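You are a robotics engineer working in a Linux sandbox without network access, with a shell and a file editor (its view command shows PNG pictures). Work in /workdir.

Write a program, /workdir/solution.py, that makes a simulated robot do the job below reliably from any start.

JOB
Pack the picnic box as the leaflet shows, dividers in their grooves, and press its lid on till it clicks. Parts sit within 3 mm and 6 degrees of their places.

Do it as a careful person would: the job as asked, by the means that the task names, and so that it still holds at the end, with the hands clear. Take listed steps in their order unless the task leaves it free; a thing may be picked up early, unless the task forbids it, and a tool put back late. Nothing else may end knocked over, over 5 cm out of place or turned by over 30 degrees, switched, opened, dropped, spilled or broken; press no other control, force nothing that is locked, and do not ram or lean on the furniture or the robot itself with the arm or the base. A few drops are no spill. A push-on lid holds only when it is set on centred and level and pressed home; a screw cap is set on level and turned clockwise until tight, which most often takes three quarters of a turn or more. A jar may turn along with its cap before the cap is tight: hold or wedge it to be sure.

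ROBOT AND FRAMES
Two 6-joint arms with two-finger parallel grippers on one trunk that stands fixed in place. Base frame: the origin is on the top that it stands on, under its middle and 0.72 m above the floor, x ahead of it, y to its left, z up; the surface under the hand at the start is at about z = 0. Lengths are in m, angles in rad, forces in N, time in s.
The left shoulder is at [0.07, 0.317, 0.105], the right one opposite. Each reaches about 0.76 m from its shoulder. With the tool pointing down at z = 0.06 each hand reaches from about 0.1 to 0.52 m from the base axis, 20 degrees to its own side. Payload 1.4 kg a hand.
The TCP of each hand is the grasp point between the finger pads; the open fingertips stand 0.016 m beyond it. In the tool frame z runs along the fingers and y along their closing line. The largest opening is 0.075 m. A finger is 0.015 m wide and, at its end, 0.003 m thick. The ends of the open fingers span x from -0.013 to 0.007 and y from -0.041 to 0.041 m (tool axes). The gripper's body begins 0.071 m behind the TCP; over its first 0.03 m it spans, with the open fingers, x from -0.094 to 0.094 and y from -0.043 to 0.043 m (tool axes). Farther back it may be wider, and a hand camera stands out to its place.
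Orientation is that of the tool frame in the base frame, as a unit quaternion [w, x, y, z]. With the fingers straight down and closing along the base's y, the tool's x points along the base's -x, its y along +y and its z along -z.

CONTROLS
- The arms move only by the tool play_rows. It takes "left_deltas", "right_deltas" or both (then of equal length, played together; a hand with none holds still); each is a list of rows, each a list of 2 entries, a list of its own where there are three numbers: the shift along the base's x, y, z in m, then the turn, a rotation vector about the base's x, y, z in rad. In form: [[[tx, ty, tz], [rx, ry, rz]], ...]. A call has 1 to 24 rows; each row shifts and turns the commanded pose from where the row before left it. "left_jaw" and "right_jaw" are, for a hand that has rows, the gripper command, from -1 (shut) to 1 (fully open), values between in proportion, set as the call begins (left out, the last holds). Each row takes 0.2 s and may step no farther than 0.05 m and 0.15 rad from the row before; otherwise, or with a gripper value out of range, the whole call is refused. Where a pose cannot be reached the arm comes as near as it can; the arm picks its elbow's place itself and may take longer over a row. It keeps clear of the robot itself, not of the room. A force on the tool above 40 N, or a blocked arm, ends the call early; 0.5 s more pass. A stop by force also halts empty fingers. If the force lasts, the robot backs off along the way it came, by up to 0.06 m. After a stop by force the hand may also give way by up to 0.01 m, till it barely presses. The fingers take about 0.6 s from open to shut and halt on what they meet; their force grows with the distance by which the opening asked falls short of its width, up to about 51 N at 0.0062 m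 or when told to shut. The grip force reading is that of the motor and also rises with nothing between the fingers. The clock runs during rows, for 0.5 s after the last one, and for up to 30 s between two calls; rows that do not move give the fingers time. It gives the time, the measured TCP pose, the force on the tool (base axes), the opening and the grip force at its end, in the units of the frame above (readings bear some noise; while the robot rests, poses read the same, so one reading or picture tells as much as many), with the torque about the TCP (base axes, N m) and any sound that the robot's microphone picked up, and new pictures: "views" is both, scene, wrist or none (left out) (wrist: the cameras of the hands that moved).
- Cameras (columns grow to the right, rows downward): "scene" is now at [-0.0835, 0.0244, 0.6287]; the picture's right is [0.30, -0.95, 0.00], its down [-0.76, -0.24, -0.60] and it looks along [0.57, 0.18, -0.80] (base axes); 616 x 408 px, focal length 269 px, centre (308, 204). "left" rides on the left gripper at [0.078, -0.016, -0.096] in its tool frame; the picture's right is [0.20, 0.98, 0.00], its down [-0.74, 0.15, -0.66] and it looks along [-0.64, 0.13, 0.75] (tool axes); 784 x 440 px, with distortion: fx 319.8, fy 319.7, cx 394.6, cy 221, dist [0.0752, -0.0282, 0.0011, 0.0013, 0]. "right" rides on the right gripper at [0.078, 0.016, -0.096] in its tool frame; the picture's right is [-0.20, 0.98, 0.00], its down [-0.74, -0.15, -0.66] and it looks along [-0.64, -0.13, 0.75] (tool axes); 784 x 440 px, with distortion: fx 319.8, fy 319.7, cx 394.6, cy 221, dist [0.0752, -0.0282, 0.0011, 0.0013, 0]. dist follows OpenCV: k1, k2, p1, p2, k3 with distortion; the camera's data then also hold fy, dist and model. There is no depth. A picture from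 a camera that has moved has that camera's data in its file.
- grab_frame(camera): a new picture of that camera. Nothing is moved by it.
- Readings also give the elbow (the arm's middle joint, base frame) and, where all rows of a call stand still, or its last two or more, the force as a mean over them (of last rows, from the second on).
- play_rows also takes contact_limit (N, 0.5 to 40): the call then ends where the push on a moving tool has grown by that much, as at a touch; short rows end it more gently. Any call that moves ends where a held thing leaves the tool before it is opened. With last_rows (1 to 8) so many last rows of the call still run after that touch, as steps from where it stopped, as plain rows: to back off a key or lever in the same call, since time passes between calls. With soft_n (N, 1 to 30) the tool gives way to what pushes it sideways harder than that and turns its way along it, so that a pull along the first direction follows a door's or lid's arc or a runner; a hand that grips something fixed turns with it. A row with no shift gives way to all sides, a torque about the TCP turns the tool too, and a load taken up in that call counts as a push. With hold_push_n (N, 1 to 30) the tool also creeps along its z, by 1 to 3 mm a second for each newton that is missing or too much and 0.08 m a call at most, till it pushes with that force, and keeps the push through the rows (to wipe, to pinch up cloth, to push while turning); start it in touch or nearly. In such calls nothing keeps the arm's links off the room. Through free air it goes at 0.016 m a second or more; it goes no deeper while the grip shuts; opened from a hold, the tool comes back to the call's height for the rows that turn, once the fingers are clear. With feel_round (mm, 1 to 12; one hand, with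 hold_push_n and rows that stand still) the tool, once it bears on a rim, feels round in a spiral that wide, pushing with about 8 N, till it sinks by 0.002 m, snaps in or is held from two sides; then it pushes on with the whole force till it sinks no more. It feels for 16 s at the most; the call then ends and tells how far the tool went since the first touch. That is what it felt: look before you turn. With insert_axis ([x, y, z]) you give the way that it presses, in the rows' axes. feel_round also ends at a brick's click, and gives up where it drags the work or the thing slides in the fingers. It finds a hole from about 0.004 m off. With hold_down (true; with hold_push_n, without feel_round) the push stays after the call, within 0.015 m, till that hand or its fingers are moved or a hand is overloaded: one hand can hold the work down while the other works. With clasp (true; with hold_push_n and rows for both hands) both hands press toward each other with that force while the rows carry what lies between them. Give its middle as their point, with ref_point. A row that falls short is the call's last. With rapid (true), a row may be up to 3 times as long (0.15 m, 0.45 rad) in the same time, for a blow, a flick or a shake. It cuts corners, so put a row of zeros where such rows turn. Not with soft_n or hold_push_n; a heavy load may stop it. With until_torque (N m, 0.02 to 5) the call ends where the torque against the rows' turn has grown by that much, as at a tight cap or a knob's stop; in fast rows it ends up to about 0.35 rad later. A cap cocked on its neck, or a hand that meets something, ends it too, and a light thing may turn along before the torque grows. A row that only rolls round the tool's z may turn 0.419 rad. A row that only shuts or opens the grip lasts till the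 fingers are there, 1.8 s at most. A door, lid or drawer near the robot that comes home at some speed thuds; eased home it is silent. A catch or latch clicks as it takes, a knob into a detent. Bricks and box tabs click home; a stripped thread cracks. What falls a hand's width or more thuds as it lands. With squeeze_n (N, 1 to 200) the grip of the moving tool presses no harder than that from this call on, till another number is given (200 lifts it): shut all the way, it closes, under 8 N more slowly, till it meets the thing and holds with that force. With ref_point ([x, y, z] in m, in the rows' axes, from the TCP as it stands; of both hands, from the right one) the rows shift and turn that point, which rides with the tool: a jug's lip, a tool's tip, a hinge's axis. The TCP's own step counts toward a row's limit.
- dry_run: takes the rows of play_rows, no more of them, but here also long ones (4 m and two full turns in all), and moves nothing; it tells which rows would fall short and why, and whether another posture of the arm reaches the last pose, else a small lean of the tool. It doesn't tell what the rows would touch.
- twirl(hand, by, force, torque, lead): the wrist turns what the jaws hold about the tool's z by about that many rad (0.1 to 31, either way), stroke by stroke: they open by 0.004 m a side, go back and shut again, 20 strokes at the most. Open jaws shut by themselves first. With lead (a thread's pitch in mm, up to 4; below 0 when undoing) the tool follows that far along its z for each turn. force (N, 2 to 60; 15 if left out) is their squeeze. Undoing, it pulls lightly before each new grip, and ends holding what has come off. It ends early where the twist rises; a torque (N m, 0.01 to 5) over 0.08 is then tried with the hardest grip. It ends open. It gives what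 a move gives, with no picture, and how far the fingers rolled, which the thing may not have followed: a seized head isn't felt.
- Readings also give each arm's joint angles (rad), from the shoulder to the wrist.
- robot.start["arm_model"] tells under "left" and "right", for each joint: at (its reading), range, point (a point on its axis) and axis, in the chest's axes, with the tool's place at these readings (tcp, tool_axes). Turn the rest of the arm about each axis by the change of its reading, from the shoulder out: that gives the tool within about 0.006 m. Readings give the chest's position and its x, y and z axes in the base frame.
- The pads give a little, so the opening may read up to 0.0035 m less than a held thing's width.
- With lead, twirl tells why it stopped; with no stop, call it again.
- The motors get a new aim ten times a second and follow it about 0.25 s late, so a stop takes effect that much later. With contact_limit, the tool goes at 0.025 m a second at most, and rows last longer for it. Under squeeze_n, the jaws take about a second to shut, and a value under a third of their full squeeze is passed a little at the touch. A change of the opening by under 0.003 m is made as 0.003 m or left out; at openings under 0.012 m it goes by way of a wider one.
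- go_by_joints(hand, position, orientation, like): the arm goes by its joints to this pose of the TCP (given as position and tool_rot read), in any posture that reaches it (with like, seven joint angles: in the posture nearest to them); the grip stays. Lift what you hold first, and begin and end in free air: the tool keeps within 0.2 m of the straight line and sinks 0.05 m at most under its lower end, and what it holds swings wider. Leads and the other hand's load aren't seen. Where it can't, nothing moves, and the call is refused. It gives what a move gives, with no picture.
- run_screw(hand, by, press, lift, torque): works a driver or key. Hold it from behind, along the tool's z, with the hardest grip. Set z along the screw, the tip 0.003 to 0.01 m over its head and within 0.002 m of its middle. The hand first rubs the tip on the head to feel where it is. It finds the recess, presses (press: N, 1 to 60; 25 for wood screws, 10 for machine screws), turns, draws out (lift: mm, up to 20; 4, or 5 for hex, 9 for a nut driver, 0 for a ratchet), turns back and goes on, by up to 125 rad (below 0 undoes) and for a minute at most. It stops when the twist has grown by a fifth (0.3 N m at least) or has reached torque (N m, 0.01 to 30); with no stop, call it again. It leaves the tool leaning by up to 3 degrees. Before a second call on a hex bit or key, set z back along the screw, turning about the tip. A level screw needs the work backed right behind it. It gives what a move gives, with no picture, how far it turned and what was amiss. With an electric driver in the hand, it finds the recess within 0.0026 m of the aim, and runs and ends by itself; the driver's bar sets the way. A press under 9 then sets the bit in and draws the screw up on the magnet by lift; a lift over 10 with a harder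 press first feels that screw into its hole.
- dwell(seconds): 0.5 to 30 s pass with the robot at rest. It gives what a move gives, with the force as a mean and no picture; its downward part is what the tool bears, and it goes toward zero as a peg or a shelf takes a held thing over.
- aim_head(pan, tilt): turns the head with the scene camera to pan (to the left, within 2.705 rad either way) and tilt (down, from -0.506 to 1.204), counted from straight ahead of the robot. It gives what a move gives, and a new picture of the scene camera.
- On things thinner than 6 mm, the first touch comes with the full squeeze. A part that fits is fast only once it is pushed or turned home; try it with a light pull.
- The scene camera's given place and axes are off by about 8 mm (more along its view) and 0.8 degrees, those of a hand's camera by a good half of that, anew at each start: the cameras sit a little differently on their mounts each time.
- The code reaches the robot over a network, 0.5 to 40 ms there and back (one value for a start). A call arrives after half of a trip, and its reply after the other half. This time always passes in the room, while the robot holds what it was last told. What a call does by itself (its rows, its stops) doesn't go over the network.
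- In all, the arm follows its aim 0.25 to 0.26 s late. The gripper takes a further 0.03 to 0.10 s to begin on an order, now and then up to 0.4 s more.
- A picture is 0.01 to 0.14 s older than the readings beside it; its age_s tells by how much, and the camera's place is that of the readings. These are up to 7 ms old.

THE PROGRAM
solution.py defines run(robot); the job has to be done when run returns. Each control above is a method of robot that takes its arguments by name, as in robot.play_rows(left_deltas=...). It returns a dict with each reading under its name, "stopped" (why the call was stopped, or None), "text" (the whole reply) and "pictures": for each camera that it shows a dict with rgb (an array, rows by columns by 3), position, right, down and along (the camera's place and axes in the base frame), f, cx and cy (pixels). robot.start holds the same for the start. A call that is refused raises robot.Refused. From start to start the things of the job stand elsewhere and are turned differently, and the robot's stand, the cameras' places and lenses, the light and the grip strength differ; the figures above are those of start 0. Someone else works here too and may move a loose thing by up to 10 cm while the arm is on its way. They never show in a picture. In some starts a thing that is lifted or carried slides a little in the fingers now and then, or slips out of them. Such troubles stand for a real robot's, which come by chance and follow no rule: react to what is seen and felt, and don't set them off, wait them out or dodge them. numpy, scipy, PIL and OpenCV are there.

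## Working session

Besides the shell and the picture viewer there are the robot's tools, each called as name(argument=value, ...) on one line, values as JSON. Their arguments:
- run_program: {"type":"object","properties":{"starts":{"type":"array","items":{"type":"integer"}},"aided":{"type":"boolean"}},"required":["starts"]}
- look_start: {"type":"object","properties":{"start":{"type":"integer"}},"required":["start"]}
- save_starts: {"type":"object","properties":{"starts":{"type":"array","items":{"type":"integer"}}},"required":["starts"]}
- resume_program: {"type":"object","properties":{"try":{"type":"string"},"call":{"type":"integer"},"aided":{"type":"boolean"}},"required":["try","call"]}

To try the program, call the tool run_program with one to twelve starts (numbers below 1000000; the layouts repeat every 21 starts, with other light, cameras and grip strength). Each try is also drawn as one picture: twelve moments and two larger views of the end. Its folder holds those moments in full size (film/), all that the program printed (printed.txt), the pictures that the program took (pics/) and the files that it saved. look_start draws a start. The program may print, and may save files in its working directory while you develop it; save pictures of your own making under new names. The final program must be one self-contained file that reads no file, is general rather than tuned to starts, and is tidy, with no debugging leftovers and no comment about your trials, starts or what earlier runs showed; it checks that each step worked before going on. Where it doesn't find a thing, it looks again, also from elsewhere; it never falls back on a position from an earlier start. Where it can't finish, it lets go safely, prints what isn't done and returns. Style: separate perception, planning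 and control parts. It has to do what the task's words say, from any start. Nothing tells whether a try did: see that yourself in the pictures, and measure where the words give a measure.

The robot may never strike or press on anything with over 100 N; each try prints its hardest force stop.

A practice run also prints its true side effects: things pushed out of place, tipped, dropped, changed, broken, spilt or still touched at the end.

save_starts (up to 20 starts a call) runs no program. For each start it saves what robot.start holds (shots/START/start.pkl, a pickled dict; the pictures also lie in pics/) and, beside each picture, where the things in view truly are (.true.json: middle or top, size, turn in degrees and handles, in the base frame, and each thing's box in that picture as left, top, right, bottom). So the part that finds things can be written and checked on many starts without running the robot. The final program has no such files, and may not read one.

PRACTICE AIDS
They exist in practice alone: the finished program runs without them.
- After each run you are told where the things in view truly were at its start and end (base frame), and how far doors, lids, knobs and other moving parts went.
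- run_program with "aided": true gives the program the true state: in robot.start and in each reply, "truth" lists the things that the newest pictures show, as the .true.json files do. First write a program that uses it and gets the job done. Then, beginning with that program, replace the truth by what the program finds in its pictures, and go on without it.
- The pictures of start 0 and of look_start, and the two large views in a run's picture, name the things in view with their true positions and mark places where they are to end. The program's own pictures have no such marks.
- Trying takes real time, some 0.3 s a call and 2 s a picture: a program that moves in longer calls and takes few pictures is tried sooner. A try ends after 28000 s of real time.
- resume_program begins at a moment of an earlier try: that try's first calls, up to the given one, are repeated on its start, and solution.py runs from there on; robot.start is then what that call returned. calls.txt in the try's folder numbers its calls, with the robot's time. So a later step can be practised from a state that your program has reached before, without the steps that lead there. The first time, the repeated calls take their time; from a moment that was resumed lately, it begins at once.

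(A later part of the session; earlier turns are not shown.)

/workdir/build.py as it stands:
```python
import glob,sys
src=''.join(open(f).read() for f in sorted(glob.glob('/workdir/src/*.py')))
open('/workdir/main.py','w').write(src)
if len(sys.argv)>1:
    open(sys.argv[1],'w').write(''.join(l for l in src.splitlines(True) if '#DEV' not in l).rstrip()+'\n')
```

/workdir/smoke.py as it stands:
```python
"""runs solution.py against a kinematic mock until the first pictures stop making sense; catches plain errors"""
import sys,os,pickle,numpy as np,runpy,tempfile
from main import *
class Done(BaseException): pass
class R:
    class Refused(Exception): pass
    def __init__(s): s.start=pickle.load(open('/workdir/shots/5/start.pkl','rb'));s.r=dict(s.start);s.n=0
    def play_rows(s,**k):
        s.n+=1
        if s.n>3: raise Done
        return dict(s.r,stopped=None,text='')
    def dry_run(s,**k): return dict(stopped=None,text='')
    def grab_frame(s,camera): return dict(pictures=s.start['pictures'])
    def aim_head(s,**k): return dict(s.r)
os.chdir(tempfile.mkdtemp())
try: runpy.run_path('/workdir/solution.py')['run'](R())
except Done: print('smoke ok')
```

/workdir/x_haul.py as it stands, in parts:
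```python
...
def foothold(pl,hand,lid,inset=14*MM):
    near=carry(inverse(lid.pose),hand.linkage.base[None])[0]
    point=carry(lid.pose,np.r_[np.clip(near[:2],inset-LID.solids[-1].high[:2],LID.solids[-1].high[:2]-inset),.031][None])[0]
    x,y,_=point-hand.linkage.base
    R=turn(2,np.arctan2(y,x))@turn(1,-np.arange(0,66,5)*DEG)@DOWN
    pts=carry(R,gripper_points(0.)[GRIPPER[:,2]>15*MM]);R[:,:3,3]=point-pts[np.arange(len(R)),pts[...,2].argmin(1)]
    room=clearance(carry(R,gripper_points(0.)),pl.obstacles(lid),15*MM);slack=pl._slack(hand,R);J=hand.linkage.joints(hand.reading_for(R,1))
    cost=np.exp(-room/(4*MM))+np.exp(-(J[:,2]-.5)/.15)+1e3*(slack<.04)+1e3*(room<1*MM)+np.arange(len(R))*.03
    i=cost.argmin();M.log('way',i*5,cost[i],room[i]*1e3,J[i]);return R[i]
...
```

```bash
cd /workdir && cat src/e_plan.py
```

```text
# ======================================================================================
# Planning
# ======================================================================================

IMPOSSIBLE = 1e3
EASY_REACH = 0.66
RUN_UPS = np.array([4.5, 7.5, 10.5]) * MM    # lightly shut fingers close in 3 mm steps; from here, one ends in a slight dent


def _gripper_cloud():
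    """Points on a shut gripper, and the side that each moves to as it opens."""
    points = []
    for z in (15.8, 14, 12, 10, 8, 5.5, 3, 0, -4, -8, -13, -19, -26, -35, -47, -55):
        back, front, inner, outer = (np.interp(z, FINGER[:, 0], column) for column in FINGER.T[1:])
        across = np.linspace(back, front, 4 if z > -10 else 5)
        points += [(x, side * outer, z, side) for side in (-1, 1) for x in across]
        points += [(x, side * inner, z, side) for side in (-1, 1) for x in (back, front)]
    points += [(x, y, z, 0) for x, z in ((-94, -58), (-94, -76), (-94, -95), (-68, -58), (-42, -58), (-16, -58), (10, -58), (10, -95))
               for y in (-62, -41, -21, 0, 21, 41, 62)]
    points += [(x, y, z, 0) for x, z in ((35, -125), (68, -96), (86, -89), (102, -108), (-80, -166)) for y in (-27, 0, 27)]
    points = np.array(points, float)
    return points[:, :3] * MM, points[:, 3:] * (0, 1, 0)


GRIPPER, GRIPPER_SIDES = _gripper_cloud()
PADS = (abs(GRIPPER[:, 1]) < 1 * MM) & (GRIPPER[:, 2] > -15 * MM)


def gripper_points(width):
    return GRIPPER + GRIPPER_SIDES * np.reshape(width, np.shape(width) + (1, 1)) / 2


def load_points(hand):
    """Points on a gripper and on what it holds, in the tool's frame."""
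    held = [carry(hand.held.local, hand.held.kind.points)] if hand.held else []
    return np.vstack([gripper_points(hand.width), *held])


def clearance(points, obstacles, enough, floor=True):
    """For each set of points, the distance to the table or the nearest (solid, pose)."""
    flat = points.reshape(-1, 3)
    room = np.minimum(flat[:, 2], enough) if floor else np.full(len(flat), enough)
    low, high = flat.min(0), flat.max(0)
    for solid, pose in obstacles:
        centre = pose[:3, :3] @ solid.centre + pose[:3, 3]
        extent = abs(pose[:3, :3]) @ (solid.high - solid.low) / 2 + enough
        if (centre + extent > low).all() and (centre - extent < high).all():
            near = np.flatnonzero(flat[:, 2] < centre[2] + extent[2])
            near = near[(abs(flat[near, :2] - centre[:2]) < extent[:2]).all(1)]
            room[near] = np.minimum(room[near], solid.distance(carry(inverse(pose), flat[near])))
    return room.reshape(points.shape[:-1]).min(-1)


@dataclass(eq=False)
class Grip:
    """A way of holding a part: the tool's pose in the part's frame, up to the part's symmetry."""
    tool: np.ndarray
    width: float
    span: float     # the width as the open fingers pass it
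    cost: float
    final: bool     # whether the part may go into the box held like this


def spins(kind):
    return turn(2, np.arange(0, 360, 10 if kind.is_round else 180) * DEG)


def grips(kind, far):
    """Steep grips for the box, flat ones for a long reach, and ones from the side for a toppled thing."""
    ways = []

    def add(pitches, bites, offsets=(0,), sides=(0,), rolls=(0,)):
        ways.extend(itertools.product(pitches, bites, offsets, sides, rolls))

    if kind in DIVIDERS:
        add((0, 10, 20), kind.bites)
    elif kind is LID:
        add((-15, 0, 10, 20, 30, 40), kind.bites[:2], sides=(0, 90))
        flat = (47, 54, 59, 63, 65, 67)[:6 if far else 4], kind.bites[far:2 + far]
        add(*flat, (0, -16), (0, -15, 15, -27, 27))
        add(*flat, sides=(90, 78, 102, 67, 113))
    else:
        sides, offsets = ((0,), (0, -5, -9)) if kind.is_round else ((0, 90), (0,))
        add((-44, -36, -15, 0, 10, 20, 30, 40), kind.bites, sides=sides)
        add((47, 53, 57, 62, 68, 73), kind.bites[-2:], offsets, sides, (0, -14, 14) if far else (0,))
        add((47, 54), kind.bites[:1], rolls=(0, -14, 14))
        add((-143, -135, -125, -115, -90, -70, -55, 70, 90, 115, 125, 135, 143), kind.bites[:len(kind.topples)])
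    found = []
    for pitch, bite, offset, side, roll in ways:
        skew = abs((side + 45) % 90 - 45)
        advance = 0.35 * max(skew - 12, 0) * (side > 45)     # so that both ends of a slanting handle are between the pads
        tool = (shift(offset * MM, 0, bite * MM) @ turn(2, side * DEG) @ shift(advance * MM) @ turn(0, roll * DEG)
                @ turn(1, -pitch * DEG) @ DOWN @ shift(*-BITE))
        heights, halves = kind.solids[0].layers.T[[0, 1 if side > 45 else 2]]
        width = 2 * np.interp(np.linspace(bite - 5.5, bite + 12) * MM, heights, halves).max()
        cost = 0.15 * kind.bites.index(bite) + 0.3 * (side > 45) + 0.1 * (abs(roll) + skew) + abs(offset) * 0.15 * kind.small
        final = not side and not roll and -20 < pitch <= (30 if kind.small else 20)
        found.append(Grip(tool, width, width + 0.6 * MM * skew, cost, final))
    return found


@dataclass
class Move:
    """One pick and set-down: the hand, its pose in the part's frame, and the part's next resting pose."""
    hand: Hand
    tool: np.ndarray
    width: float
    opening: float
    spot: np.ndarray = None     # None for the part's place in the box
    stroke: list = None         # poses that the part is led through before it is set down


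class Planner:
    """Chooses hands, grips, stops on the way and routes."""

    def __init__(self, scene):
        self.scene = scene
        self.hands = list(scene.hands.values())
        self.barred = []    # (hand, tool pose) that the robot would not reach

    def place(self, thing):
        """Where the leaflet puts a thing, in the base frame."""
        if thing.kind is LID:
            return self.scene.box.pose @ shift(z=20 * MM)
        kind, u, v, angle = PLAN[self.scene.parts.index(thing)]
        level = FLOOR + CUP_FLOOR * (kind in CAKES)
        return self.scene.box.pose @ shift(u * MM, v * MM, level) @ turn(2, angle * DEG)

    def delivery(self, thing):
        """Where a thing is let go: just above its place, and for a cake halfway towards the middle of its cup."""
        pose = shift(z=(3 if thing.kind in CAKES else 0.5) * MM) @ self.place(thing)
        if thing.kind in CAKES:
            cup = self.scene.parts[self.scene.parts.index(thing) - len(CAKES)]
            pose[:2, 3] += (cup.middle - self.place(cup)[:3, 3])[:2] / 2
        return pose

    def stands(self, thing):
        """Two slanting poses in which a divider can be stood on the box's floor, clear of the grooves."""
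        middle = self.scene.box.pose @ shift(0 if thing.kind is LONG_DIVIDER else -40 * MM, -24.5 * MM, FLOOR)
        along = heading(self.place(thing)) - heading(middle)
        return [middle @ turn(2, along + slant * DEG) for slant in (-22, 22)]

    def misfit(self, thing):
        """How far a thing is from its place, as a share of what is allowed."""
        if thing.lost or thing.parent is not self.scene.box:
            return np.inf
        kind, off = thing.kind, inverse(self.place(thing)) @ thing.pose
        cosine = off[2, 2] if kind.is_round else (abs(np.diag(off)[:3]).sum() - 1) / 2
        shares = [norm(carry(off, kind.middle[None])[0] - kind.middle) / (3 * MM), np.arccos(min(cosine, 1)) / (6 * DEG)]
        if not kind.small:
            shares.append(abs(carry(off, kind.points)[:, 2] - kind.points[:, 2]).max() / (3.5 * MM))
        return max(shares)

    def error(self, thing):  #DEV
        off = inverse(self.place(thing)) @ thing.pose  #DEV
        off = off @ turn(2, -heading(off) if thing.kind.is_round else np.pi * (off[0, 0] < 0))  #DEV
        return np.r_[(carry(off, thing.kind.middle[None])[0] - thing.kind.middle) / MM, rotvec(off[:3, :3]) / DEG]  #DEV
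  #DEV
    def next_part(self):
        """The first part in the leaflet's order that is not yet packed; of like parts, the nearest goes first."""
        parts = self.scene.parts
        first = next((thing for thing in parts if not thing.packed), None)
        if first is None or first.parent:
            return first
        nearest = min((thing for thing in parts if thing.kind is first.kind and not thing.parent),
                      key=lambda t: np.inf if t.lost else self.remoteness(t))
        i, j = parts.index(first), parts.index(nearest)
        parts[i], parts[j] = nearest, first
        return nearest

    def cruise(self):
        """A height above everything on the table but the leaflet."""
        lid = self.scene.lid
        return (90 if lid.parent is self.scene.box else 68) * MM

    def obstacles(self, *but):
        poses = [(t, t.pose) for t in self.scene.things if t.known and t not in but and not isinstance(t.parent, Hand)]
        fixed = [(solid, shift(*hand.linkage.base)) for solid in FOOT for hand in self.hands]
        fixed += [(COUNTER, self.scene.mat.pose)] if self.scene.mat.known else []
        return [(solid, pose) for thing, pose in poses for solid in thing.solids] + fixed

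    def _slack(self, hand, poses):
        """How far a hand's joints keep from their limits at true poses; none where the robot has declined to go."""
        slack = hand.linkage.slack(hand.reading_for(poses, rounds=1))
        for barred in (pose for owner, pose in self.barred if owner is hand):
            alike = (poses * barred)[..., :3, :3].sum((-1, -2)) > 1 + 2 * np.cos(12 * DEG)
            slack[alike & (norm(poses[..., :3, 3] - barred[:3, 3]) < 0.02)] = 0
        return slack

    def _rate(self, thing, pose, tools, widths, gap, tolerance=-0.2 * MM, without=None):
        """Cost per hand of each tool pose (part's frame) on a thing at a pose, and the room it leaves."""
        poses = pose @ tools
        slack = np.array([np.minimum(self._slack(hand, poses), self._slack(hand, raised(hand, poses, 0.045)) + 0.03)
                          for hand in self.hands])
        room = np.full(slack.shape[1:], -1.0)
        usable = slack.max(0) > 0.04
        if usable.any():
            own = [(solid, pose) for solid in thing.solids[1:] if thing.kind is LID]
            widths = np.broadcast_to(widths, usable.shape)[usable]
            shut = gripper_points(np.maximum(widths - 5 * MM, 0.75 * widths))[:, PADS]
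            points = carry(poses[usable], np.hstack([gripper_points(widths + 2 * gap), shut]))
            room[usable] = clearance(points, self.obstacles(thing, without) + own, 10 * MM)
        straight = np.array([hand.linkage.joints(poses)[..., 2] - 0.5 for hand in self.hands]).clip(0)
        cost = (np.exp(-(slack.clip(0) - 0.04) / 0.12) + 1.5 * np.exp(-straight / 0.25) + 3 * np.exp(-straight / 0.07)
                + 2 * np.exp(-room.clip(-2 * MM) / (1.5 * MM)) + 3 * (1 + poses[..., 2, 2]))
        return np.where((slack > 0.04) & (room > -tolerance), cost, IMPOSSIBLE), room

    def _grips(self, thing):
        """The grips for a thing, their tool poses for each spin, and their spans."""
        options = grips(thing.kind, bool(self.remoteness(thing) > EASY_REACH))
        tools = spins(thing.kind) @ np.array([grip.tool for grip in options])[:, None]
        return options, tools, np.array([[grip.span] for grip in options])

    def choose(self, thing, prefer=None, strokes=None):
        """The best next move for a thing: into the box, to a free spot, or through a stroke and back. None if there is none."""
        kind, (options, tools, spans) = thing.kind, self._grips(thing)
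        own = np.array([grip.cost for grip in options])
        final = np.array([grip.final for grip in options])

        def rate(pose, among=None, gap=3.5 * MM):
            among, costs = useful if among is None else among, np.full((2, len(options)), IMPOSSIBLE)
            costs[:, among] = self._rate(thing, pose, tools[among], spans[among], gap)[0].min(-1)
            return costs

        put = rate(self.delivery(thing), final, 1.5 * MM)
        gap = (1.5 if thing.parent and kind.small else 3.5) * MM
        pick, room = self._rate(thing, thing.pose, tools, spans, gap)
        if prefer:
            kept = inverse(thing.pose) @ prefer[1]
            pick += 0.5 * (3 - (tools[..., :3, :3] * kept[:3, :3]).sum((-1, -2))).clip(max=0.6)
            pick[1 - self.hands.index(prefer[0])] += 1
        take = pick.min(-1) + own
        useful = final | (take.min(0) < IMPOSSIBLE) | thing.toppled
        plans = [(take + put, None)]
        if strokes:
            plans = [(take + rate(stroke[0]) + rate(stroke[-1]), thing.pose, stroke) for stroke in strokes]
        elif kind not in DIVIDERS and 2.8 < plans[0][0].min() and take.min() < IMPOSSIBLE:
            for standing, leaning, lying in self._stops(thing):
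                upright = rate(standing)
                onward = (upright + own + put).min() + 1
                plans.append((take + upright + onward, standing))
                if min(total.min() for total, _ in plans) >= IMPOSSIBLE:
                    plans += [(take + rate(pose) + onward + 1, pose) for pose in leaning]
                    for pose in lying:
                        there = rate(pose)
                        plans.append((take + there + (there + own + upright).min() + onward + 3, pose))
        total, *way = min(plans, key=lambda plan: plan[0].min())
        if total.min() >= IMPOSSIBLE:
            return None
        hand, index = np.unravel_index(total.argmin(), total.shape)
        grip, spin = options[index], pick[hand, index].argmin()
        gap += np.clip(room[index, spin] / 2, 0, 4.5 * MM)
        opening = grip.span + 2 * gap
        if not kind.squeeze:
            run_ups = RUN_UPS - 1 * MM * (kind in CAKES)    # a cake has to be dented deeper before it is felt
            opening = grip.width + run_ups[run_ups <= max(opening - grip.width, run_ups[0])].max()
        move = Move(self.hands[hand], tools[index, spin], grip.width, min(opening, OPEN), *way)
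        move.cost = total.min(), room[index, spin]  #DEV
        return move

    def _stops(self, thing):
        """Poses at free spots: each an upright one, ones that keep the thing's lean, and ones that leave it lying."""
        kind, lean = thing.kind, np.arccos(min(abs(thing.pose[2, 2]), 1))
        for spot in self._free_spots(thing):
            turned = [resting(kind, turn(2, yaw) @ thing.pose, spot[:3, 3]) for yaw in np.arange(12) * 30 * DEG]
            for k in range(1 if kind.is_round else 6):
                leaning = turned if k == 0 and 3 * DEG < lean < 35 * DEG else []
                yield spot @ turn(2, k * 30 * DEG), leaning, turned if k == 0 and lean >= 35 * DEG else []

    def nearest_foot(self, point):
        return min((hand.foot for hand in self.hands), key=lambda foot: norm(point - foot))

    def remoteness(self, thing):
        return norm(thing.middle - self.nearest_foot(thing.middle))

    def strokes(self, thing):
        """Ways to rake a far thing nearer in a corner of the lid, round the mat's edge if it stands off the mat."""
        scene, foot, margin = self.scene, self.nearest_foot(thing.middle), 12 * MM
        radius, axes = thing.kind.half.max(), scene.mat.pose[:3, :2].T
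        axes = axes * np.sign(axes @ (foot - thing.middle))[:, None]
        path = [thing.middle * (1, 1, 0)]
        grounded = scene.on_mat(path[0])[0] < 3 * MM - radius and thing.pose[2, 2] > np.cos(7 * DEG)
        while len(path) < 4 or (norm(path[-1] - foot) > EASY_REACH - margin and len(path) < 30):
            steps = path[-1] + margin * np.array([(foot - path[-1]) / norm(foot - path[-1]), *axes])
            climbs = scene.on_mat(steps) > max(scene.on_mat(path[-1])[0] + 0.1 * MM, -radius - margin - 3 * MM)
            path.append(steps[np.argmin(climbs & grounded)])
        height = max(carry(thing.pose, thing.kind.points)[:, 2].max() - 22 * MM, MAT.height + 4 * MM)
        strokes = [[shift(*point + (half - radius - margin) @ axes + (0, 0, height)) @ turn(2, heading(scene.mat.pose) + yaw)
                    for point in path] for half, yaw in ((LID_HOLLOW, 0), (LID_HOLLOW[::-1], 90 * DEG))]
        return [stroke for stroke in strokes if all(self.vacant(scene.lid, pose, thing, scene.cloth) for pose in stroke)]

    def refuge(self, hand, width):
        """A free spot at which the held thing can be set down as it is held; None if there is none."""
        stops = list(self._stops(hand.held))
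        poses = [stop[0] for stop in stops] + [pose for stop in stops for pose in stop[1] + stop[2]]
        return next((pose for pose in poses if self.set_down(hand, pose, width)), None)

    def vacant(self, thing, pose, *but):
        others, own = self.obstacles(thing, self.scene.mat, *but), [(solid, pose) for solid in thing.solids]
        theirs = np.vstack([carry(there, solid.points) for solid, there in others])
        return min(clearance(points, solids, 5 * MM, floor=False)
                   for points, solids in ((carry(pose, thing.kind.points), others), (theirs, own))) > 2 * MM

    def _free_spots(self, thing):
        """Bare, level places to set a thing down: one handy for each arm, and one that both reach."""
        grid = np.stack(np.meshgrid(np.arange(-0.4, 0.4, 0.015), np.arange(-0.27, 0.13, 0.015), [0.0]), -1)
        points = carry(self.scene.mat.pose, grid.reshape(-1, 3))
        inside = self.scene.on_mat(points)
        size = thing.kind.radius if thing.kind.small else norm(thing.kind.half)
        room = clearance(points[:, None] + (0, 0, 0.017), self.obstacles(thing, self.scene.mat), 0.2, floor=False) - size
        level = (abs(inside) > size + 5 * MM) if thing.kind.small else inside > 0.07
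        reach = np.array([norm(points - hand.linkage.base) for hand in self.hands])
        crowding = 2 * np.exp(-room / 0.025) + IMPOSSIBLE * ~(level & (room > 8 * MM)) + 0.3 * (inside < 0)
        awkward = ((reach - 0.33) / 0.13) ** 2
        points[:, 2] = MAT.height * (inside > 0)
        costs = [crowding + extra for extra in (*awkward, awkward.mean(0))]
        picks = dict.fromkeys(cost.argmin() for cost in costs if cost.min() < 4)
        return [shift(*points[i]) @ turn(2, heading(self.scene.mat.pose)) for i in picks]

    def set_down(self, hand, pose, width):
        """The spin of the held thing at a pose that suits the hand best, its room and its cost; None if none does."""
        thing, options = hand.held, spins(hand.held.kind)
        costs, room = self._rate(thing, pose, options @ inverse(thing.local), width, 1.5 * MM, tolerance=1.5 * MM)
        cost = costs[self.hands.index(hand)]
        return (options[cost.argmin()], room[cost.argmin()], cost.min()) if cost.min() < IMPOSSIBLE else None

    def entry(self, hand, pose, width):
        """The level sidestep at which the held thing comes down on a tool pose most freely."""
        steps = np.array(list(itertools.product(*[(0, -1.5, 1.5, -3, 3, -4.5, 4.5)] * 2, [0]))) * MM @ self.scene.box.pose[:3, :3].T
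        obstacles = self.obstacles(hand.held, self.scene.mat)
        obstacles = [(solid, there) for solid, there in obstacles if solid is not BOX.solids[1]]
        body = np.vstack([carry(shift(z=k * MM) @ pose @ hand.held.local, hand.held.kind.points) for k in (2, 10, 18)])
        room = np.minimum(clearance(body + steps[:, None], obstacles, 5 * MM, floor=False),
                          clearance(carry(pose, gripper_points(width)) + steps[:, None], obstacles, 5 * MM, floor=False) + 1 * MM)
        best = (room - 0.3 * norm(steps)).argmax()
        return steps[best] * (room[best] > room[0] + 1 * MM)

    def neighbour(self, thing):
        """The loose thing that is most in the way of the fingers on a thing, if any is."""
        _, tools, spans = self._grips(thing)

        def best(without):
            return self._rate(thing, thing.pose, tools, spans, 3.5 * MM, without=without)[0].min()

        costs, usual, points = {}, best(None), carry(thing.pose, thing.kind.points)
        for other in (*self.scene.parts, self.scene.lid):
            if other.known and not (other.parent or other is thing or other.kind in DIVIDERS):
                gap = clearance(points, [(solid, other.pose) for solid in other.solids], 0.15, floor=False)
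                cost = best(other) if gap < 0.15 else IMPOSSIBLE
                if gap < 0.04 or cost < usual - 2:
                    costs[other] = other.sure and not other.lost, cost + 30 * gap
        return min(costs, key=costs.get, default=None)

    def viewpoint(self, point, across, distance):
        """A hand, and its pose for a look at a point from a distance; the view crosses a direction, if one is given."""
        tilts, swings, further = (grid.ravel() for grid in np.meshgrid(
            np.arange(0, 67, 11) * DEG, np.arange(-100, 101, 20) * DEG, (0, 0.04, 0.1, 0.2)))
        views = []
        for hand in self.hands:
            x, y, _ = point - hand.linkage.base
            poses = shift(*point) @ turn(2, np.arctan2(y, x)) @ turn(1, -tilts) @ turn(2, swings) @ DOWN
            poses[:, :3, 3] += (0.2 * poses[:, :3, 0] - poses[:, :3, 2]) * (distance + 16 * MM + further)[:, None]
            poses[:, 2, 3] += (self.cruise() - carry(poses, load_points(hand))[..., 2].min(1)).clip(0)
            room = clearance(carry(poses, gripper_points(OPEN)), self.obstacles(), 12 * MM)
            slack = self._slack(hand, poses)
            costs = (np.hypot(x, y) + 0.17 * tilts + 0.05 * abs(swings) + 5 * further + 50 * (12 * MM - room)
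                     + (poses[:, :3, 0] @ across) ** 2 + 0.2 * np.exp(-slack.clip(0) / 0.15)
                     + IMPOSSIBLE * ((slack < 0.06) | (room < 2 * MM)))
            views.append((costs.min(), hand, poses[costs.argmin()]))
        return min(views, key=lambda view: view[0])[1:]

    def beats(self, thing):
        """Points to search from close by: where a thing's paint was seen from afar, then where least has been seen."""
        scene, points = self.scene, []
        for hint in scene.hints.pop(thing.kind, [])[::-1]:
            taken = points + [t.middle for t in scene.parts if t.sure]
            if all(norm((hint - point)[:2]) > 0.025 for point in taken):
                points.append(hint)
        near = norm(AROUND_MAT[:, None] - AROUND_MAT) < 0.08
        for k in range(18 * scene.mat.known):
            if k % 2 and points:
                yield points.pop(0)
                continue
            cells = carry(scene.mat.pose, AROUND_MAT)
            reach = np.min([norm(cells - hand.linkage.base) for hand in self.hands], 0)
            odds = scene.unsearched * (reach > 0.08) * (reach < 0.78) * (norm(cells) > 0.08)
            best = (odds * (near @ odds)).argmax()
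            scene.unsearched[near[best]] *= 0.4
            yield cells[best]

    def parking(self, hand, point=np.zeros(3)):
        """A pose out of the way near the arm's foot: higher over furniture, and aside if the other arm has to reach near there."""
        outward = np.sign(hand.linkage.base[1]) * (65 if norm(point - hand.linkage.base) < 0.22 else 15) * DEG
        spot = shift(*hand.linkage.base) @ turn(2, outward) @ shift(0.28 if hand.held is self.scene.lid else 0.2)
        low, high = spot @ shift(z=0.15) @ DOWN, spot @ shift(0.02, 0, 0.27) @ turn(1, -40 * DEG) @ DOWN
        return low if clearance(carry(low, load_points(hand)), self.obstacles(), 25 * MM) > 20 * MM else high

    def crowds(self, idle, busy, point):
        """Whether an idle hand stands near the line on which the other arm reaches for a point."""
        line = np.linspace(busy.linkage.base, point, 12)
        here = idle.pose[:3, 3]
        return norm((line - here)[:, :2]).min() < 0.3 and norm(here - self.parking(idle, point)[:3, 3]) > 0.04

    def route(self, hand, start, goal):
        """Readings along a free way between two readings, clear of the table's things and the leaflet."""
        linkage, obstacles = hand.linkage, self.obstacles()
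        cloud = load_points(hand)
        first, last = linkage.joints(start), linkage.joints(goal)
        share = np.linspace(0, 1, 41)
        straight = linkage.tool(first + (last - first) * share[:, None])
        true = hand.pose @ inverse(hand.reading)
        lowest = carry(true @ straight, cloud)[..., 2].min(1)
        bulge = np.sin(share * np.pi).clip(0) ** 0.7
        sag = (np.minimum(np.interp(share, (0, 1), lowest[[0, -1]]), self.cruise()) - lowest).clip(0)
        detours = np.array(list(itertools.product(*[(0, -0.05, 0.05, -0.12, 0.12)] * 2, (0, 0.02, 0.05))))
        best = None
        for detour in detours[norm(detours).argsort(kind="stable")]:
            way = straight.copy()
            way[:, :3, 3] += np.outer(sag, (0, 0, 1)) + np.outer(bulge, detour)
            room = clearance(carry(true @ way, cloud), obstacles, 15 * MM)
            needed = np.minimum(room[0] + 0.06 * share, room[-1] + 0.06 * (1 - share)).clip(max=max(room[[0, -1]].min(), 5 * MM))
            merit = (room - needed).min() - (linkage.slack(way[1:-1]).min() < 0.005)
            if best is None or merit > best[0]:
                best = merit, way
            if merit > -1 * MM:
                break
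        return best[1]


def raised(hand, poses, height):
    """Tool poses lifted by a height, and drawn in as far as a stretched arm needs for that."""
    lifted = shift(z=height) @ poses
    lifted[..., :3, 3] += hand.linkage.overreach(lifted @ inverse(poses) @ hand.reading_for(poses, rounds=1))
    return lifted
```

```bash
cd /workdir && sed -n 280,352p src/f_control.py; cat src/b_parts.py
```

```text
            if self.beyond_reach(thing):
                return self.rake(thing)
            self.pick(thing)
            self.reviewed &= thing.kind is LID or self.reviews > 2
        self.scene.focus, arm = thing, self.arms[thing.parent]
        due = thing is (self.planner.next_part() or self.scene.lid) and self.move.spot is None and self.unseen < 2
        if not (due and self.planner.set_down(arm.hand, self.planner.delivery(thing), self.move.width)):
            self.set_aside(arm)
        elif thing.kind in DIVIDERS:
            self.insert(arm)
        elif thing.kind is LID:
            self.cover(arm)
        else:
            self.put(arm, lambda: self.planner.delivery(thing), self.scene.box)

    def steady(self):
        """Make sure that what should be in a hand still is, and that both hands are clear of the table's things."""
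        for hand, arm in self.arms.items():
            if hand.held:
                arm.play(still=3)
            if hand.held and not arm.holds(hand.girth):
                arm.look()
                if not self.scene.shows(hand.held) or hand.held.kind.squeeze:
                    print("The %s has slipped out of the fingers." % hand.held.kind.name)
                    self.scene.lose(hand.held)
                    arm.play(still=2, opening=min(hand.girth + 20 * MM, OPEN))
            arm.rise()

    def withdraw(self):
        """Set down whatever is still held, and draw both hands back."""
        for hand, arm in self.arms.items():
            steps = [] if self.closed else [self.steady, lambda: hand.held and self.set_aside(arm)]
            for step in steps + [lambda: hand.held and self.lower(arm), lambda: arm.travel(self.planner.parking(hand))]:
                with contextlib.suppress(Setback):
                    step()

    # ---- looking ----------------------------------------------------------------------

    def overview(self, sideways=0.0, down=0.0):
        reply = self.robot.aim_head(pan=self.gaze[0] + sideways, tilt=min(self.gaze[1] + down, 1.2))
        self.scene.read(reply)
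        self.scene.observe("scene", reply["pictures"]["scene"])

    def make_way(self, arm, point):
        """Draw the other arm back if it stands near a point."""
        for other in self.arms.values():
            if other is not arm and self.planner.crowds(other.hand, arm.hand, point):
                other.travel(self.planner.parking(other.hand, point))

    def inspect(self, point, across=np.zeros(3), distance=0.07):
        """Look at a point with the hand that reaches it best, across a direction if one is given."""
        for _ in range(12):
            hand, pose = self.planner.viewpoint(point, across, distance)
            arm = self.arms[hand]
            self.make_way(arm, point)
            if arm.reaches(pose):
                break
        else:
            raise Setback("no hand gets a view of it")
        arm.travel(pose, opening=None if hand.held or hand.width > 20 * MM else OPEN)
        arm.look()
        return arm

    def review(self):
        """Look at the box from its long side and its short side, and note which parts are still in their places."""
        box = self.scene.box
        self.locate(box)
        packed, self.since = [thing for thing in self.scene.parts if thing.packed], self.scene.count
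        for thing in packed:
            thing.packed = not thing.kind.small
        try:
            for axis in (0, 1) if packed else (1,):
                self.inspect(box.middle, box.pose[:3, axis], 0.09)
# ======================================================================================
# Catalogue: the robot's build, the parts, and the plan on the leaflet
# ======================================================================================

# Hue in degrees, saturation (below 0 for cool hues) and value, as (none, full, full, none) bounds.
PAINTS = {
    "mat": (None, (-0.6, -0.45, 0.2, 0.33), (0.15, 0.25, 0.85, 1.0)),
    "paper": (None, (-0.3, -0.2, 0.25, 0.38), (0.4, 0.55, 2, 3)),
    "rice": (None, (-0.3, -0.2, 0.36, 0.5), (0.3, 0.45, 2, 3)),
    "grey": (None, (-0.6, -0.4, 0.5, 1.0), (-1, 0, 0.33, 0.48)),
    "dark": (None, None, (-1, 0, 0.2, 0.32)),
    "yellow": ((31, 37, 58, 66), (0.5, 0.68, 2, 3), (0.12, 0.22, 2, 3)),
    "shell": ((28, 35, 58, 68), (0.22, 0.45, 2, 3), (0.12, 0.22, 2, 3)),
    "rim": ((25, 33, 60, 75), (0.12, 0.5, 2, 3), (0.2, 0.32, 2, 3)),
    "orange": ((12, 18, 29, 34), (0.62, 0.76, 2, 3), (0.15, 0.28, 2, 3)),
    "red": ((-20, -10, 12, 19), (0.5, 0.64, 2, 3), (0.1, 0.2, 2, 3)),
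    "pink": ((-30, -15, 14, 23), (0.15, 0.25, 0.56, 0.68), (0.14, 0.28, 2, 3)),
    "lime": ((55, 63, 90, 105), (0.25, 0.38, 0.8, 0.95), (0.1, 0.2, 2, 3)),
    "green": ((58, 68, 125, 140), (0.35, 0.52, 2, 3), (0.06, 0.12, 0.65, 0.85)),
    "teal": ((140, 150, 180, 190), (-3, -2, -0.45, -0.3), (0.08, 0.15, 0.7, 0.9)),
    "blue": ((180, 195, 235, 250), (-3, -2, -0.28, -0.15), (0.05, 0.1, 0.55, 0.7)),
}
SHADES = {"rice": 1, "dark": -1, "grey": -1, "blue": -1}    # paints that are lighter or darker than what lies round them
MAT_COLOUR, LID_VEIL = np.array([150.0, 160.0, 160.0]), np.array([60.0, 58.0, 55.0])


class Solid:
    """A convex piece, stacked from rounded rectangles (z, half x, half y, corner[, x, y]) in mm.

    With a wall it is hollow and open at the top. Its faces across y mirror their background, and so
    show no outline, when they are seen at a sine below its gloss. One that blends has the box's own paint.
    """

    def __init__(self, paint, layers, wall=0.0, at=(0, 0), capped=False, gloss=0.0, blends=False):
        self.paint, self.wall, self.capped, self.gloss, self.blends = paint, wall * MM, capped, gloss, blends
        self.layers, self.offset = np.array([(*row, *at)[:6] for row in layers], float) * MM, np.eye(4)
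        angle = np.concatenate([np.linspace(k, k + 1, 9) for k in range(4)]) * np.pi / 2
        side = np.repeat([(1, 1), (-1, 1), (-1, -1), (1, -1)], 9, axis=0)
        ring = np.c_[np.cos(angle), np.sin(angle)]
        points = np.vstack([np.c_[side * (hx - r, hy - r) + ring * r + (x, y), np.full(36, z)]
                            for z, hx, hy, r, x, y in self.layers])
        hull = ConvexHull(points)
        self.points = points[hull.vertices]
        self.planes = np.unique(hull.equations.round(6), axis=0)
        self.low, self.high = points.min(0), points.max(0)
        self.centre, self.radius = (self.low + self.high) / 2, norm(self.high - self.low) / 2
        face, corner = np.nonzero(hull.neighbors > np.arange(len(hull.neighbors))[:, None])
        edges = points[hull.simplices[face[:, None], (corner[:, None] + (1, 2)) % 3]]
        sides = hull.equations[np.c_[face, hull.neighbors[face, corner]], :3]
        twist = (np.cross(sides[:, 0], sides[:, 1]) * (edges[:, 1] - edges[:, 0])).sum(1)
        sides[twist < 0] = sides[twist < 0, ::-1]
        self.edges, self.sides = edges[abs(twist) > 1e-8], sides[abs(twist) > 1e-8]
        z, hx, hy, r = layers[-1][:4]
        inset = wall - max(self.high[0] / MM - hx, 0)
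        self.mouth = Solid(paint, [(z - k, hx - inset, hy - inset, r - inset) for k in (0.5, 0.4)]) if wall else None

    def placed(self, offset):
        """A copy for the eye, as a piece of something else that it rides on."""
        other = copy.copy(self)
        other.offset = offset
        return other

    def warped(self, warp):
        """A copy for the eye, deformed by an affine map."""
        other, back = copy.copy(self), inverse(warp)
        other.points, other.edges = carry(warp, self.points), carry(warp, self.edges)
        other.sides, other.planes = self.sides @ back[:3, :3], self.planes @ back
        other.mouth = self.mouth and self.mouth.warped(warp)
        return other

    def distance(self, points):
        """Signed distance of points from the surface."""
        z = points[..., 2]
        hx, hy, r, x, y = (np.interp(z, self.layers[:, 0], c) for c in self.layers.T[1:])
        side = _corner_distance(abs(points[..., 0] - x) - hx + r, abs(points[..., 1] - y) - hy + r) - r
        if self.wall:
            side = abs(side + self.wall / 2) - self.wall / 2
        return _corner_distance(side, np.maximum(z - self.high[2], self.low[2] - z))

    def blocks(self, eye, points, margin):
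        """Which sight lines from the eye to the points pass through this piece."""
        room = margin - self.planes[:, :3] @ eye - self.planes[:, 3]
        rate = (points - eye) @ self.planes[:, :3].T
        with np.errstate(divide="ignore", invalid="ignore"):
            reach = room / rate
        enter, leave = np.where(rate < 0, reach, 0).max(1), np.where(rate > 0, reach, 1).min(1).clip(max=1)
        hit = enter < leave
        if self.wall:
            hit &= (leave < 1) | (self.distance(eye + (points - eye) * enter[:, None]) < 2 * margin + 0.5 * MM)
        return hit


def _corner_distance(a, b):
    return np.hypot(a.clip(0), b.clip(0)) + np.maximum(a, b).clip(max=0)


def block(paint, hx, hy, low, high, corner=0.0, edge=0.0, **more):
    """A box or cylinder whose top and bottom edges are rounded by edge."""
    arc = [(edge * (1 - np.cos(a)), edge * (1 - np.sin(a))) for a in np.linspace(0, np.pi / 2, 4 if edge else 1)]
    rows = [(low + up, cut) for up, cut in arc] + [(high - up, cut) for up, cut in arc[::-1]]
    return Solid(paint, [(z, hx - cut, hy - cut, max(corner - cut, 0)) for z, cut in rows], **more)


def lathe(paint, profile, **more):
    return Solid(paint, [(z, r, r, r) for z, r in profile], **more)


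@dataclass(eq=False)
class Kind:
    """A sort of thing. Its origin is the middle of its foot; a flat one is held across its y axis."""
    name: str
    solids: list
    is_round: bool = False
    topples: tuple = ()     # angles about its y axis at which it can also rest
    bites: tuple = ()       # heights in mm at which the pads may take it, the best first
    squeeze: float = 0.0    # grip force in N; soft food has none set, and is held by a slight dent

    def __post_init__(self):
        self.points = np.vstack([s.points for s in self.solids])
        self.half = self.points.max(0)[:2]
        self.height = self.points[:, 2].max()
        self.middle = np.array([0, 0, self.height / 2])
        self.radius = norm(self.points - self.middle).max()
        self.flip = shift(*self.middle) @ turn(1, np.pi) @ shift(*-self.middle)
        self.small = self.radius < 35 * MM
        self.mark = max(self.solids, key=lambda s: (s.paint in PAINTS, s.high[2]))    # the piece it is spotted by


def divider(name, paint, half):
    layers = [(0, half, 0.6, 0), (0.9, half, 1.4, 0), (21.2, half, 1.4, 0), (34, half - 11.9, 1.4, 0)]
    return Kind(name, [Solid(paint, layers, gloss=0.4)], bites=(22, 26), squeeze=40)


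def cup(name, paint):
    flutes, floor = lathe("clear", [(0, 17), (23, 22.4)], wall=4), lathe("floor", [(0.5, 16), (1.5, 16)])
    return Kind(name, [lathe(paint, [(0, 18), (22.7, 23.3)], wall=1.1), flutes, floor], True, bites=(14, 18), squeeze=4)


def cake(name, paint):
    profile = [(0, 12.5), (1, 13.4), (5, 14.3), (12, 14.9), (20, 14.6), (24.9, 14), (27.8, 12.6), (29.75, 10.2), (30.75, 4)]
    return Kind(name, [lathe(paint, profile)], True, (90,), (17, 22, 24, 25.5))


def lid_rim():
    """Four bars, each the hull of the skirt that goes over the box and the flange that rests on it."""
    section = [(0, 0, 1.5), (6, 0, 5.6), (8.2, 0, 5.6), (9, 1.2, 5.6)]
    bars = []
    for side in (-1, 1):
        bars.append(Solid("rim", [(z, 96.7, (b - a) / 2, 0, 0, side * (72.7 - (a + b) / 2)) for z, a, b in section]))
        bars.append(Solid("rim", [(z, (b - a) / 2, 70.9, 0, side * (98.9 - (a + b) / 2), 0) for z, a, b in section]))
    return bars


# Pieces painted "plain" or "floor" hide what lies behind them but are not fitted; "clear" ones are only obstacles.
MAT = Kind("mat", [block("mat", 400, 150, 0, 6)])
LEAFLET = Kind("leaflet", [block("paper", 209, 1, 0, 297)])
RACK = Kind("rack", [block("plain", 102, 42, 0, 12)])
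CLOTH = Kind("cloth", [block("clear", 65, 65, 0, 45, 65, 20)], True)
RIBS = [(89.6, 19, 2.4, 4.5), (-89.6, 19, 2.4, 4.5), (15.8, 12.2, 4.5, 2.8), (15.8, -63.5, 4.5, 2.5)]
SHELL = [(0.8, 2.5), (1.1, 1.4), (1.9, 0.6), (3, 0.3), (25, 0), (25.5, 0.15), (25.85, 0.5), (26, 1)]      # (z, inset)
BOX = Kind("box", [Solid("yellow", [(z, 95 - k, 69 - k, 6 - k) for z, k in SHELL], wall=3), block("floor", 91, 65, 0, 4)]
           + [block("floor", hx, hy, 3, 25, at=(x, y)) for x, y, hx, hy in RIBS])
LID = Kind("lid", [block("yellow", 25, 8, 30.8, 49, 3.2, 3.2), *lid_rim(), block("clear", 96, 70, 9, 31)],
           bites=(40, 43, 45.5), squeeze=45)
LONG_DIVIDER, SHORT_DIVIDER = divider("long divider", "green", 91.5), divider("short divider", "orange", 41)
ROLL = Kind("roll", [block("dark", 17.85, 17.85, 0, 29.75, 17.85, 0.4, capped=True), lathe("rice", [(29.65, 16.9), (29.75, 16.9)])],
            True, (90,), (17, 21, 23, 25))
BLUE_CUP, RED_CUP = cup("blue cup", "blue"), cup("red cup", "red")
PINK_CAKE, GREEN_CAKE = cake("pink cake", "pink"), cake("green cake", "lime")
OMELETTE = Kind("omelette", [block("yellow", 9.55, 21.1, 0, 29, 5, 4.8, blends=True)], False, (90,), (16, 20, 23))
BOTTLE = Kind("bottle", [lathe("dark", [(0, 9.2), (1.1, 10.3), (26, 10.3), (28, 8)]),
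                         lathe("red", [(28, 6.9), (38, 6.9), (39, 6)])], True, (90,), (18, 22), 10)
TRUNK = Kind("trunk", [block("mat", 50, 50, 0, 45, 50), block("plain", 35, 35, 45, 60, 8), block("clear", 42, 42, 45, 90, 42),
                       Solid("plain", [(60, 25, 25, 20, 0, 0), (500, 18, 18, 5, -110, 0)]), block("clear", 26, 26, 90, 600, 26)])
FOOT = [block("clear", 64, 64, 0, 150, 64), block("clear", 45, 105, 0, 15)]
COUNTER = block("clear", 1200, 300, 0, 210, at=(0, 660))    # the kitchen units behind the table, in the mat's frame
FLOOR, CUP_FLOOR = 4 * MM, 4 * MM
LID_HOLLOW = np.array([93, 67]) * MM
DIVIDERS, CAKES = (LONG_DIVIDER, SHORT_DIVIDER), (PINK_CAKE, GREEN_CAKE)
RACK_FLOOR = 9 * MM
AROUND_MAT = np.mgrid[-0.45:0.46:0.03, -0.3:0.19:0.03, 0.02:0.03].reshape(3, -1).T     # where parts are looked for

# The leaflet, in its order: (part, place along and across the box in mm, turn in degrees).
PLAN = [(LONG_DIVIDER, 0, 19, 0), (SHORT_DIVIDER, 15.8, -24.5, 90),
        (ROLL, -63, 44.2, 0), (ROLL, -21, 44.2, 0), (ROLL, 21, 44.2, 0), (ROLL, 63, 44.2, 0),
        (BLUE_CUP, -63.8, -24.8, 0), (RED_CUP, -12.8, -24.8, 0), (PINK_CAKE, -63.8, -24.8, 0), (GREEN_CAKE, -12.8, -24.8, 0),
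        (OMELETTE, 32.1, -24.8, 0), (OMELETTE, 54, -24.8, 0), (BOTTLE, 79.2, -24.8, 0)]

# A finger's section along the tool's z, in mm: (z, back x, front x, inner y, outer y).
FINGER = np.array([(-62, -92, 7, 3.2, 24), (-47, -64, 7, 3.3, 23), (-32.4, -48, 5.7, 2.1, 16.9),
                   (-11.5, -29, 5.7, 0.7, 8), (2, -16.5, 5.7, -0.1, 5.5), (15.8, -3.2, 5.7, -0.1, 2.8)])
PALM = block("plain", 50, 46, -95, -62, at=(-45, 0))
LIMBS = [(1, block("plain", 33, 33, -50, 200, 33)), (1, block("plain", 50, 50, 170, 310, 50)),       # (link, piece)
         (2, block("plain", 50, 50, -50, 290, 50)), (3, block("plain", 60, 60, -110, 50, 60)),
         (5, block("plain", 90, 50, -110, 0, 20, at=(-70, 0)))]
OPEN = 75 * MM
BITE = np.array([-1.3, 0, 10.5]) * MM   # the spot on the pads that is brought to a part


def finger_solids(width):
    solids = []
    for side in (-1, 1):
        rows = [(z, (front - back) / 2, (outer - inner) / 2, 0, (front + back) / 2,
                 side * (outer + inner + width / MM) / 2) for z, back, front, inner, outer in FINGER]
        solids += [Solid("grey" if low[0] > -40 else "plain", (low, high)) for low, high in zip(rows, rows[1:])]
    return solids + [PALM]


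HANDS = ("left", "right")
DOWN = frame(np.diag([-1.0, 1.0, -1.0]))


class Linkage:
    """The kinematics of one arm; all methods also take stacks of poses or joint angles."""

    AXES = (2, 1, 1, 1, 0, 2)
    LOW = np.array([-2.5, -1.535, 0.45, -1.535, -1.535, -2.059])
    HIGH = np.array([2.5, 2.059, 3.054, 1.535, 1.535, 2.059])
    SHOULDER, UPPER, FORE, BEND, WRIST = (0.02, 0, 0.105), 0.264, 0.2522, 0.24, 0.074
    SPAN = 0.504
    TOOL = DOWN @ shift(0.0446, 0, 0.166)

    def __init__(self, model):
        self.base = np.r_[model["point"][0][:2], 0.0]

    def links(self, joints):
        angles = np.moveaxis(joints - (0, 0, self.BEND, np.pi - self.BEND, 0, 0), -1, 0)
        offsets = (self.base, self.SHOULDER, (0, 0, self.UPPER), (0, 0, self.FORE), (0, 0, -self.WRIST), (0, 0, 0))
        moves = [shift(*offset) @ turn(axis, angle) for offset, axis, angle in zip(offsets, self.AXES, angles)]
        return list(itertools.accumulate(moves, np.matmul))

    def tool(self, joints):
        return self.links(joints)[-1] @ self.TOOL

    def _planar(self, pose):
        """The arm's swing, the wrist's pose and pitch in the arm's plane, and the forearm's end from the shoulder."""
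        wrist = pose @ inverse(self.TOOL)
        x, y, z = np.moveaxis(wrist[..., :3, 3] - self.base, -1, 0)
        swing = np.arctan2(y, x)
        rest = turn(2, -swing) @ wrist
        pitch = np.arctan2(rest[..., 0, 2], rest[..., 2, 2])
        out = np.hypot(x, y) + self.WRIST * np.sin(pitch) - self.SHOULDER[0]
        return swing, rest, pitch, out, z + self.WRIST * np.cos(pitch) - self.SHOULDER[2]

    def overreach(self, pose):
        """The level shift that brings a pose near enough for the elbow to stay bent."""
        swing, _, _, out, up = self._planar(pose)
        excess = (out - np.sqrt((self.SPAN ** 2 - up ** 2).clip(0))).clip(0)
        return -excess[..., None] * np.stack([np.cos(swing), np.sin(swing), 0 * swing], -1)

    def joints(self, pose):
        swing, rest, pitch, out, up = self._planar(pose)
        cosine = (out ** 2 + up ** 2 - self.UPPER ** 2 - self.FORE ** 2) / (2 * self.UPPER * self.FORE)
        bend = np.arccos(np.clip(cosine, -1, 1))
        lean = np.arctan2(out, up) - np.arctan2(self.FORE * np.sin(bend), self.UPPER + self.FORE * np.cos(bend))
        elbow = bend + self.BEND
        return np.stack([swing, lean, elbow, np.pi + pitch - lean - elbow, -np.arcsin(rest[..., 1, 2].clip(-1, 1)),
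                         np.arctan2(rest[..., 1, 0], rest[..., 1, 1])], -1)

    def slack(self, pose):
        """The least distance of a joint from its limit at this pose; below 0 when out of reach."""
        joints = self.joints(pose)
        return np.minimum(joints - self.LOW, self.HIGH - joints).min(-1)
```

```bash
cd /workdir && for s in 8 19; do echo == $s; grep -E "way|AT " runs/037_start$s/dev.txt | head -30; done; ls runs/037_start19 runs/037_start19/pics | head -40
```

```text
== 8
   6   13.3    29 AT [722.9 492.8  30.5] (array([721., 489.,  31.]), 0, 42.0) 0.6827725078978052
   6   13.3    29 way 40 0.2774235477799251 15.0 [0.3 0.8 1.1 0.5 0.  0.1]
  25   31.4    72 AT [707.  487.3  30.5] (array([704., 485.,  31.]), 0, 42.0) 0.6659031319429322
  25   31.4    72 way 35 0.25396083975414036 15.0 [0.3 0.8 1.1 0.6 0.  0.1]
  44   48.7   114 AT [692.7 483.1  30.6] (array([690., 481.,  31.]), 0, 43.0) 0.6507839889251128
== 19
   6   13.4    28 AT [751.2 487.5  30.4] (array([741., 490.,  30.]), 3, 142.0) 0.7214856285204183
   6   13.4    28 way 50 0.3364307014001836 15.0 [0.3 0.8 1.2 0.3 0.  0. ]
  25   29.4    65 AT [746.5 490.6  30.4] (array([741., 490.,  30.]), 3, 142.0) 0.7183086898130127
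  25   29.4    65 way 50 0.3357119312171262 15.0 [0.3 0.8 1.2 0.3 0.  0. ]
  44   44.6   104 AT [745.4 493.   30.6] (array([741., 490.,  30.]), 3, 142.0) 0.718194930304207
runs/037_start19:
calls.txt
dev.txt
film
film.png
log.pkl
pics
printed.txt
snap
solution.py

runs/037_start19/pics:
000_left.json
000_left.png
000_right.json
000_right.png
000_scene.json
000_scene.png
004_left.json
004_left.png
008_left.json
008_left.png
011_left.json
011_left.png
014_left.json
014_left.png
016_left.json
016_left.png
019_left.json
019_left.png
022_left.json
022_left.png
024_left.json
024_left.png
030_left.json
030_left.png
033_left.json
033_left.png
035_left.json
035_left.png
```

```bash
cd /workdir && sed -i 's/np.arange(0,66,5)/np.arange(0,39,5)/' x_haul.py && python3 build.py && cat x_haul.py > solution.py && python3 smoke.py 2>&1 | tail -3
```

```text
    x=[x for x in r.truth if x['name']=='snap lid']
                  ^^^^^^^
TypeError: 'NoneType' object is not iterable
```

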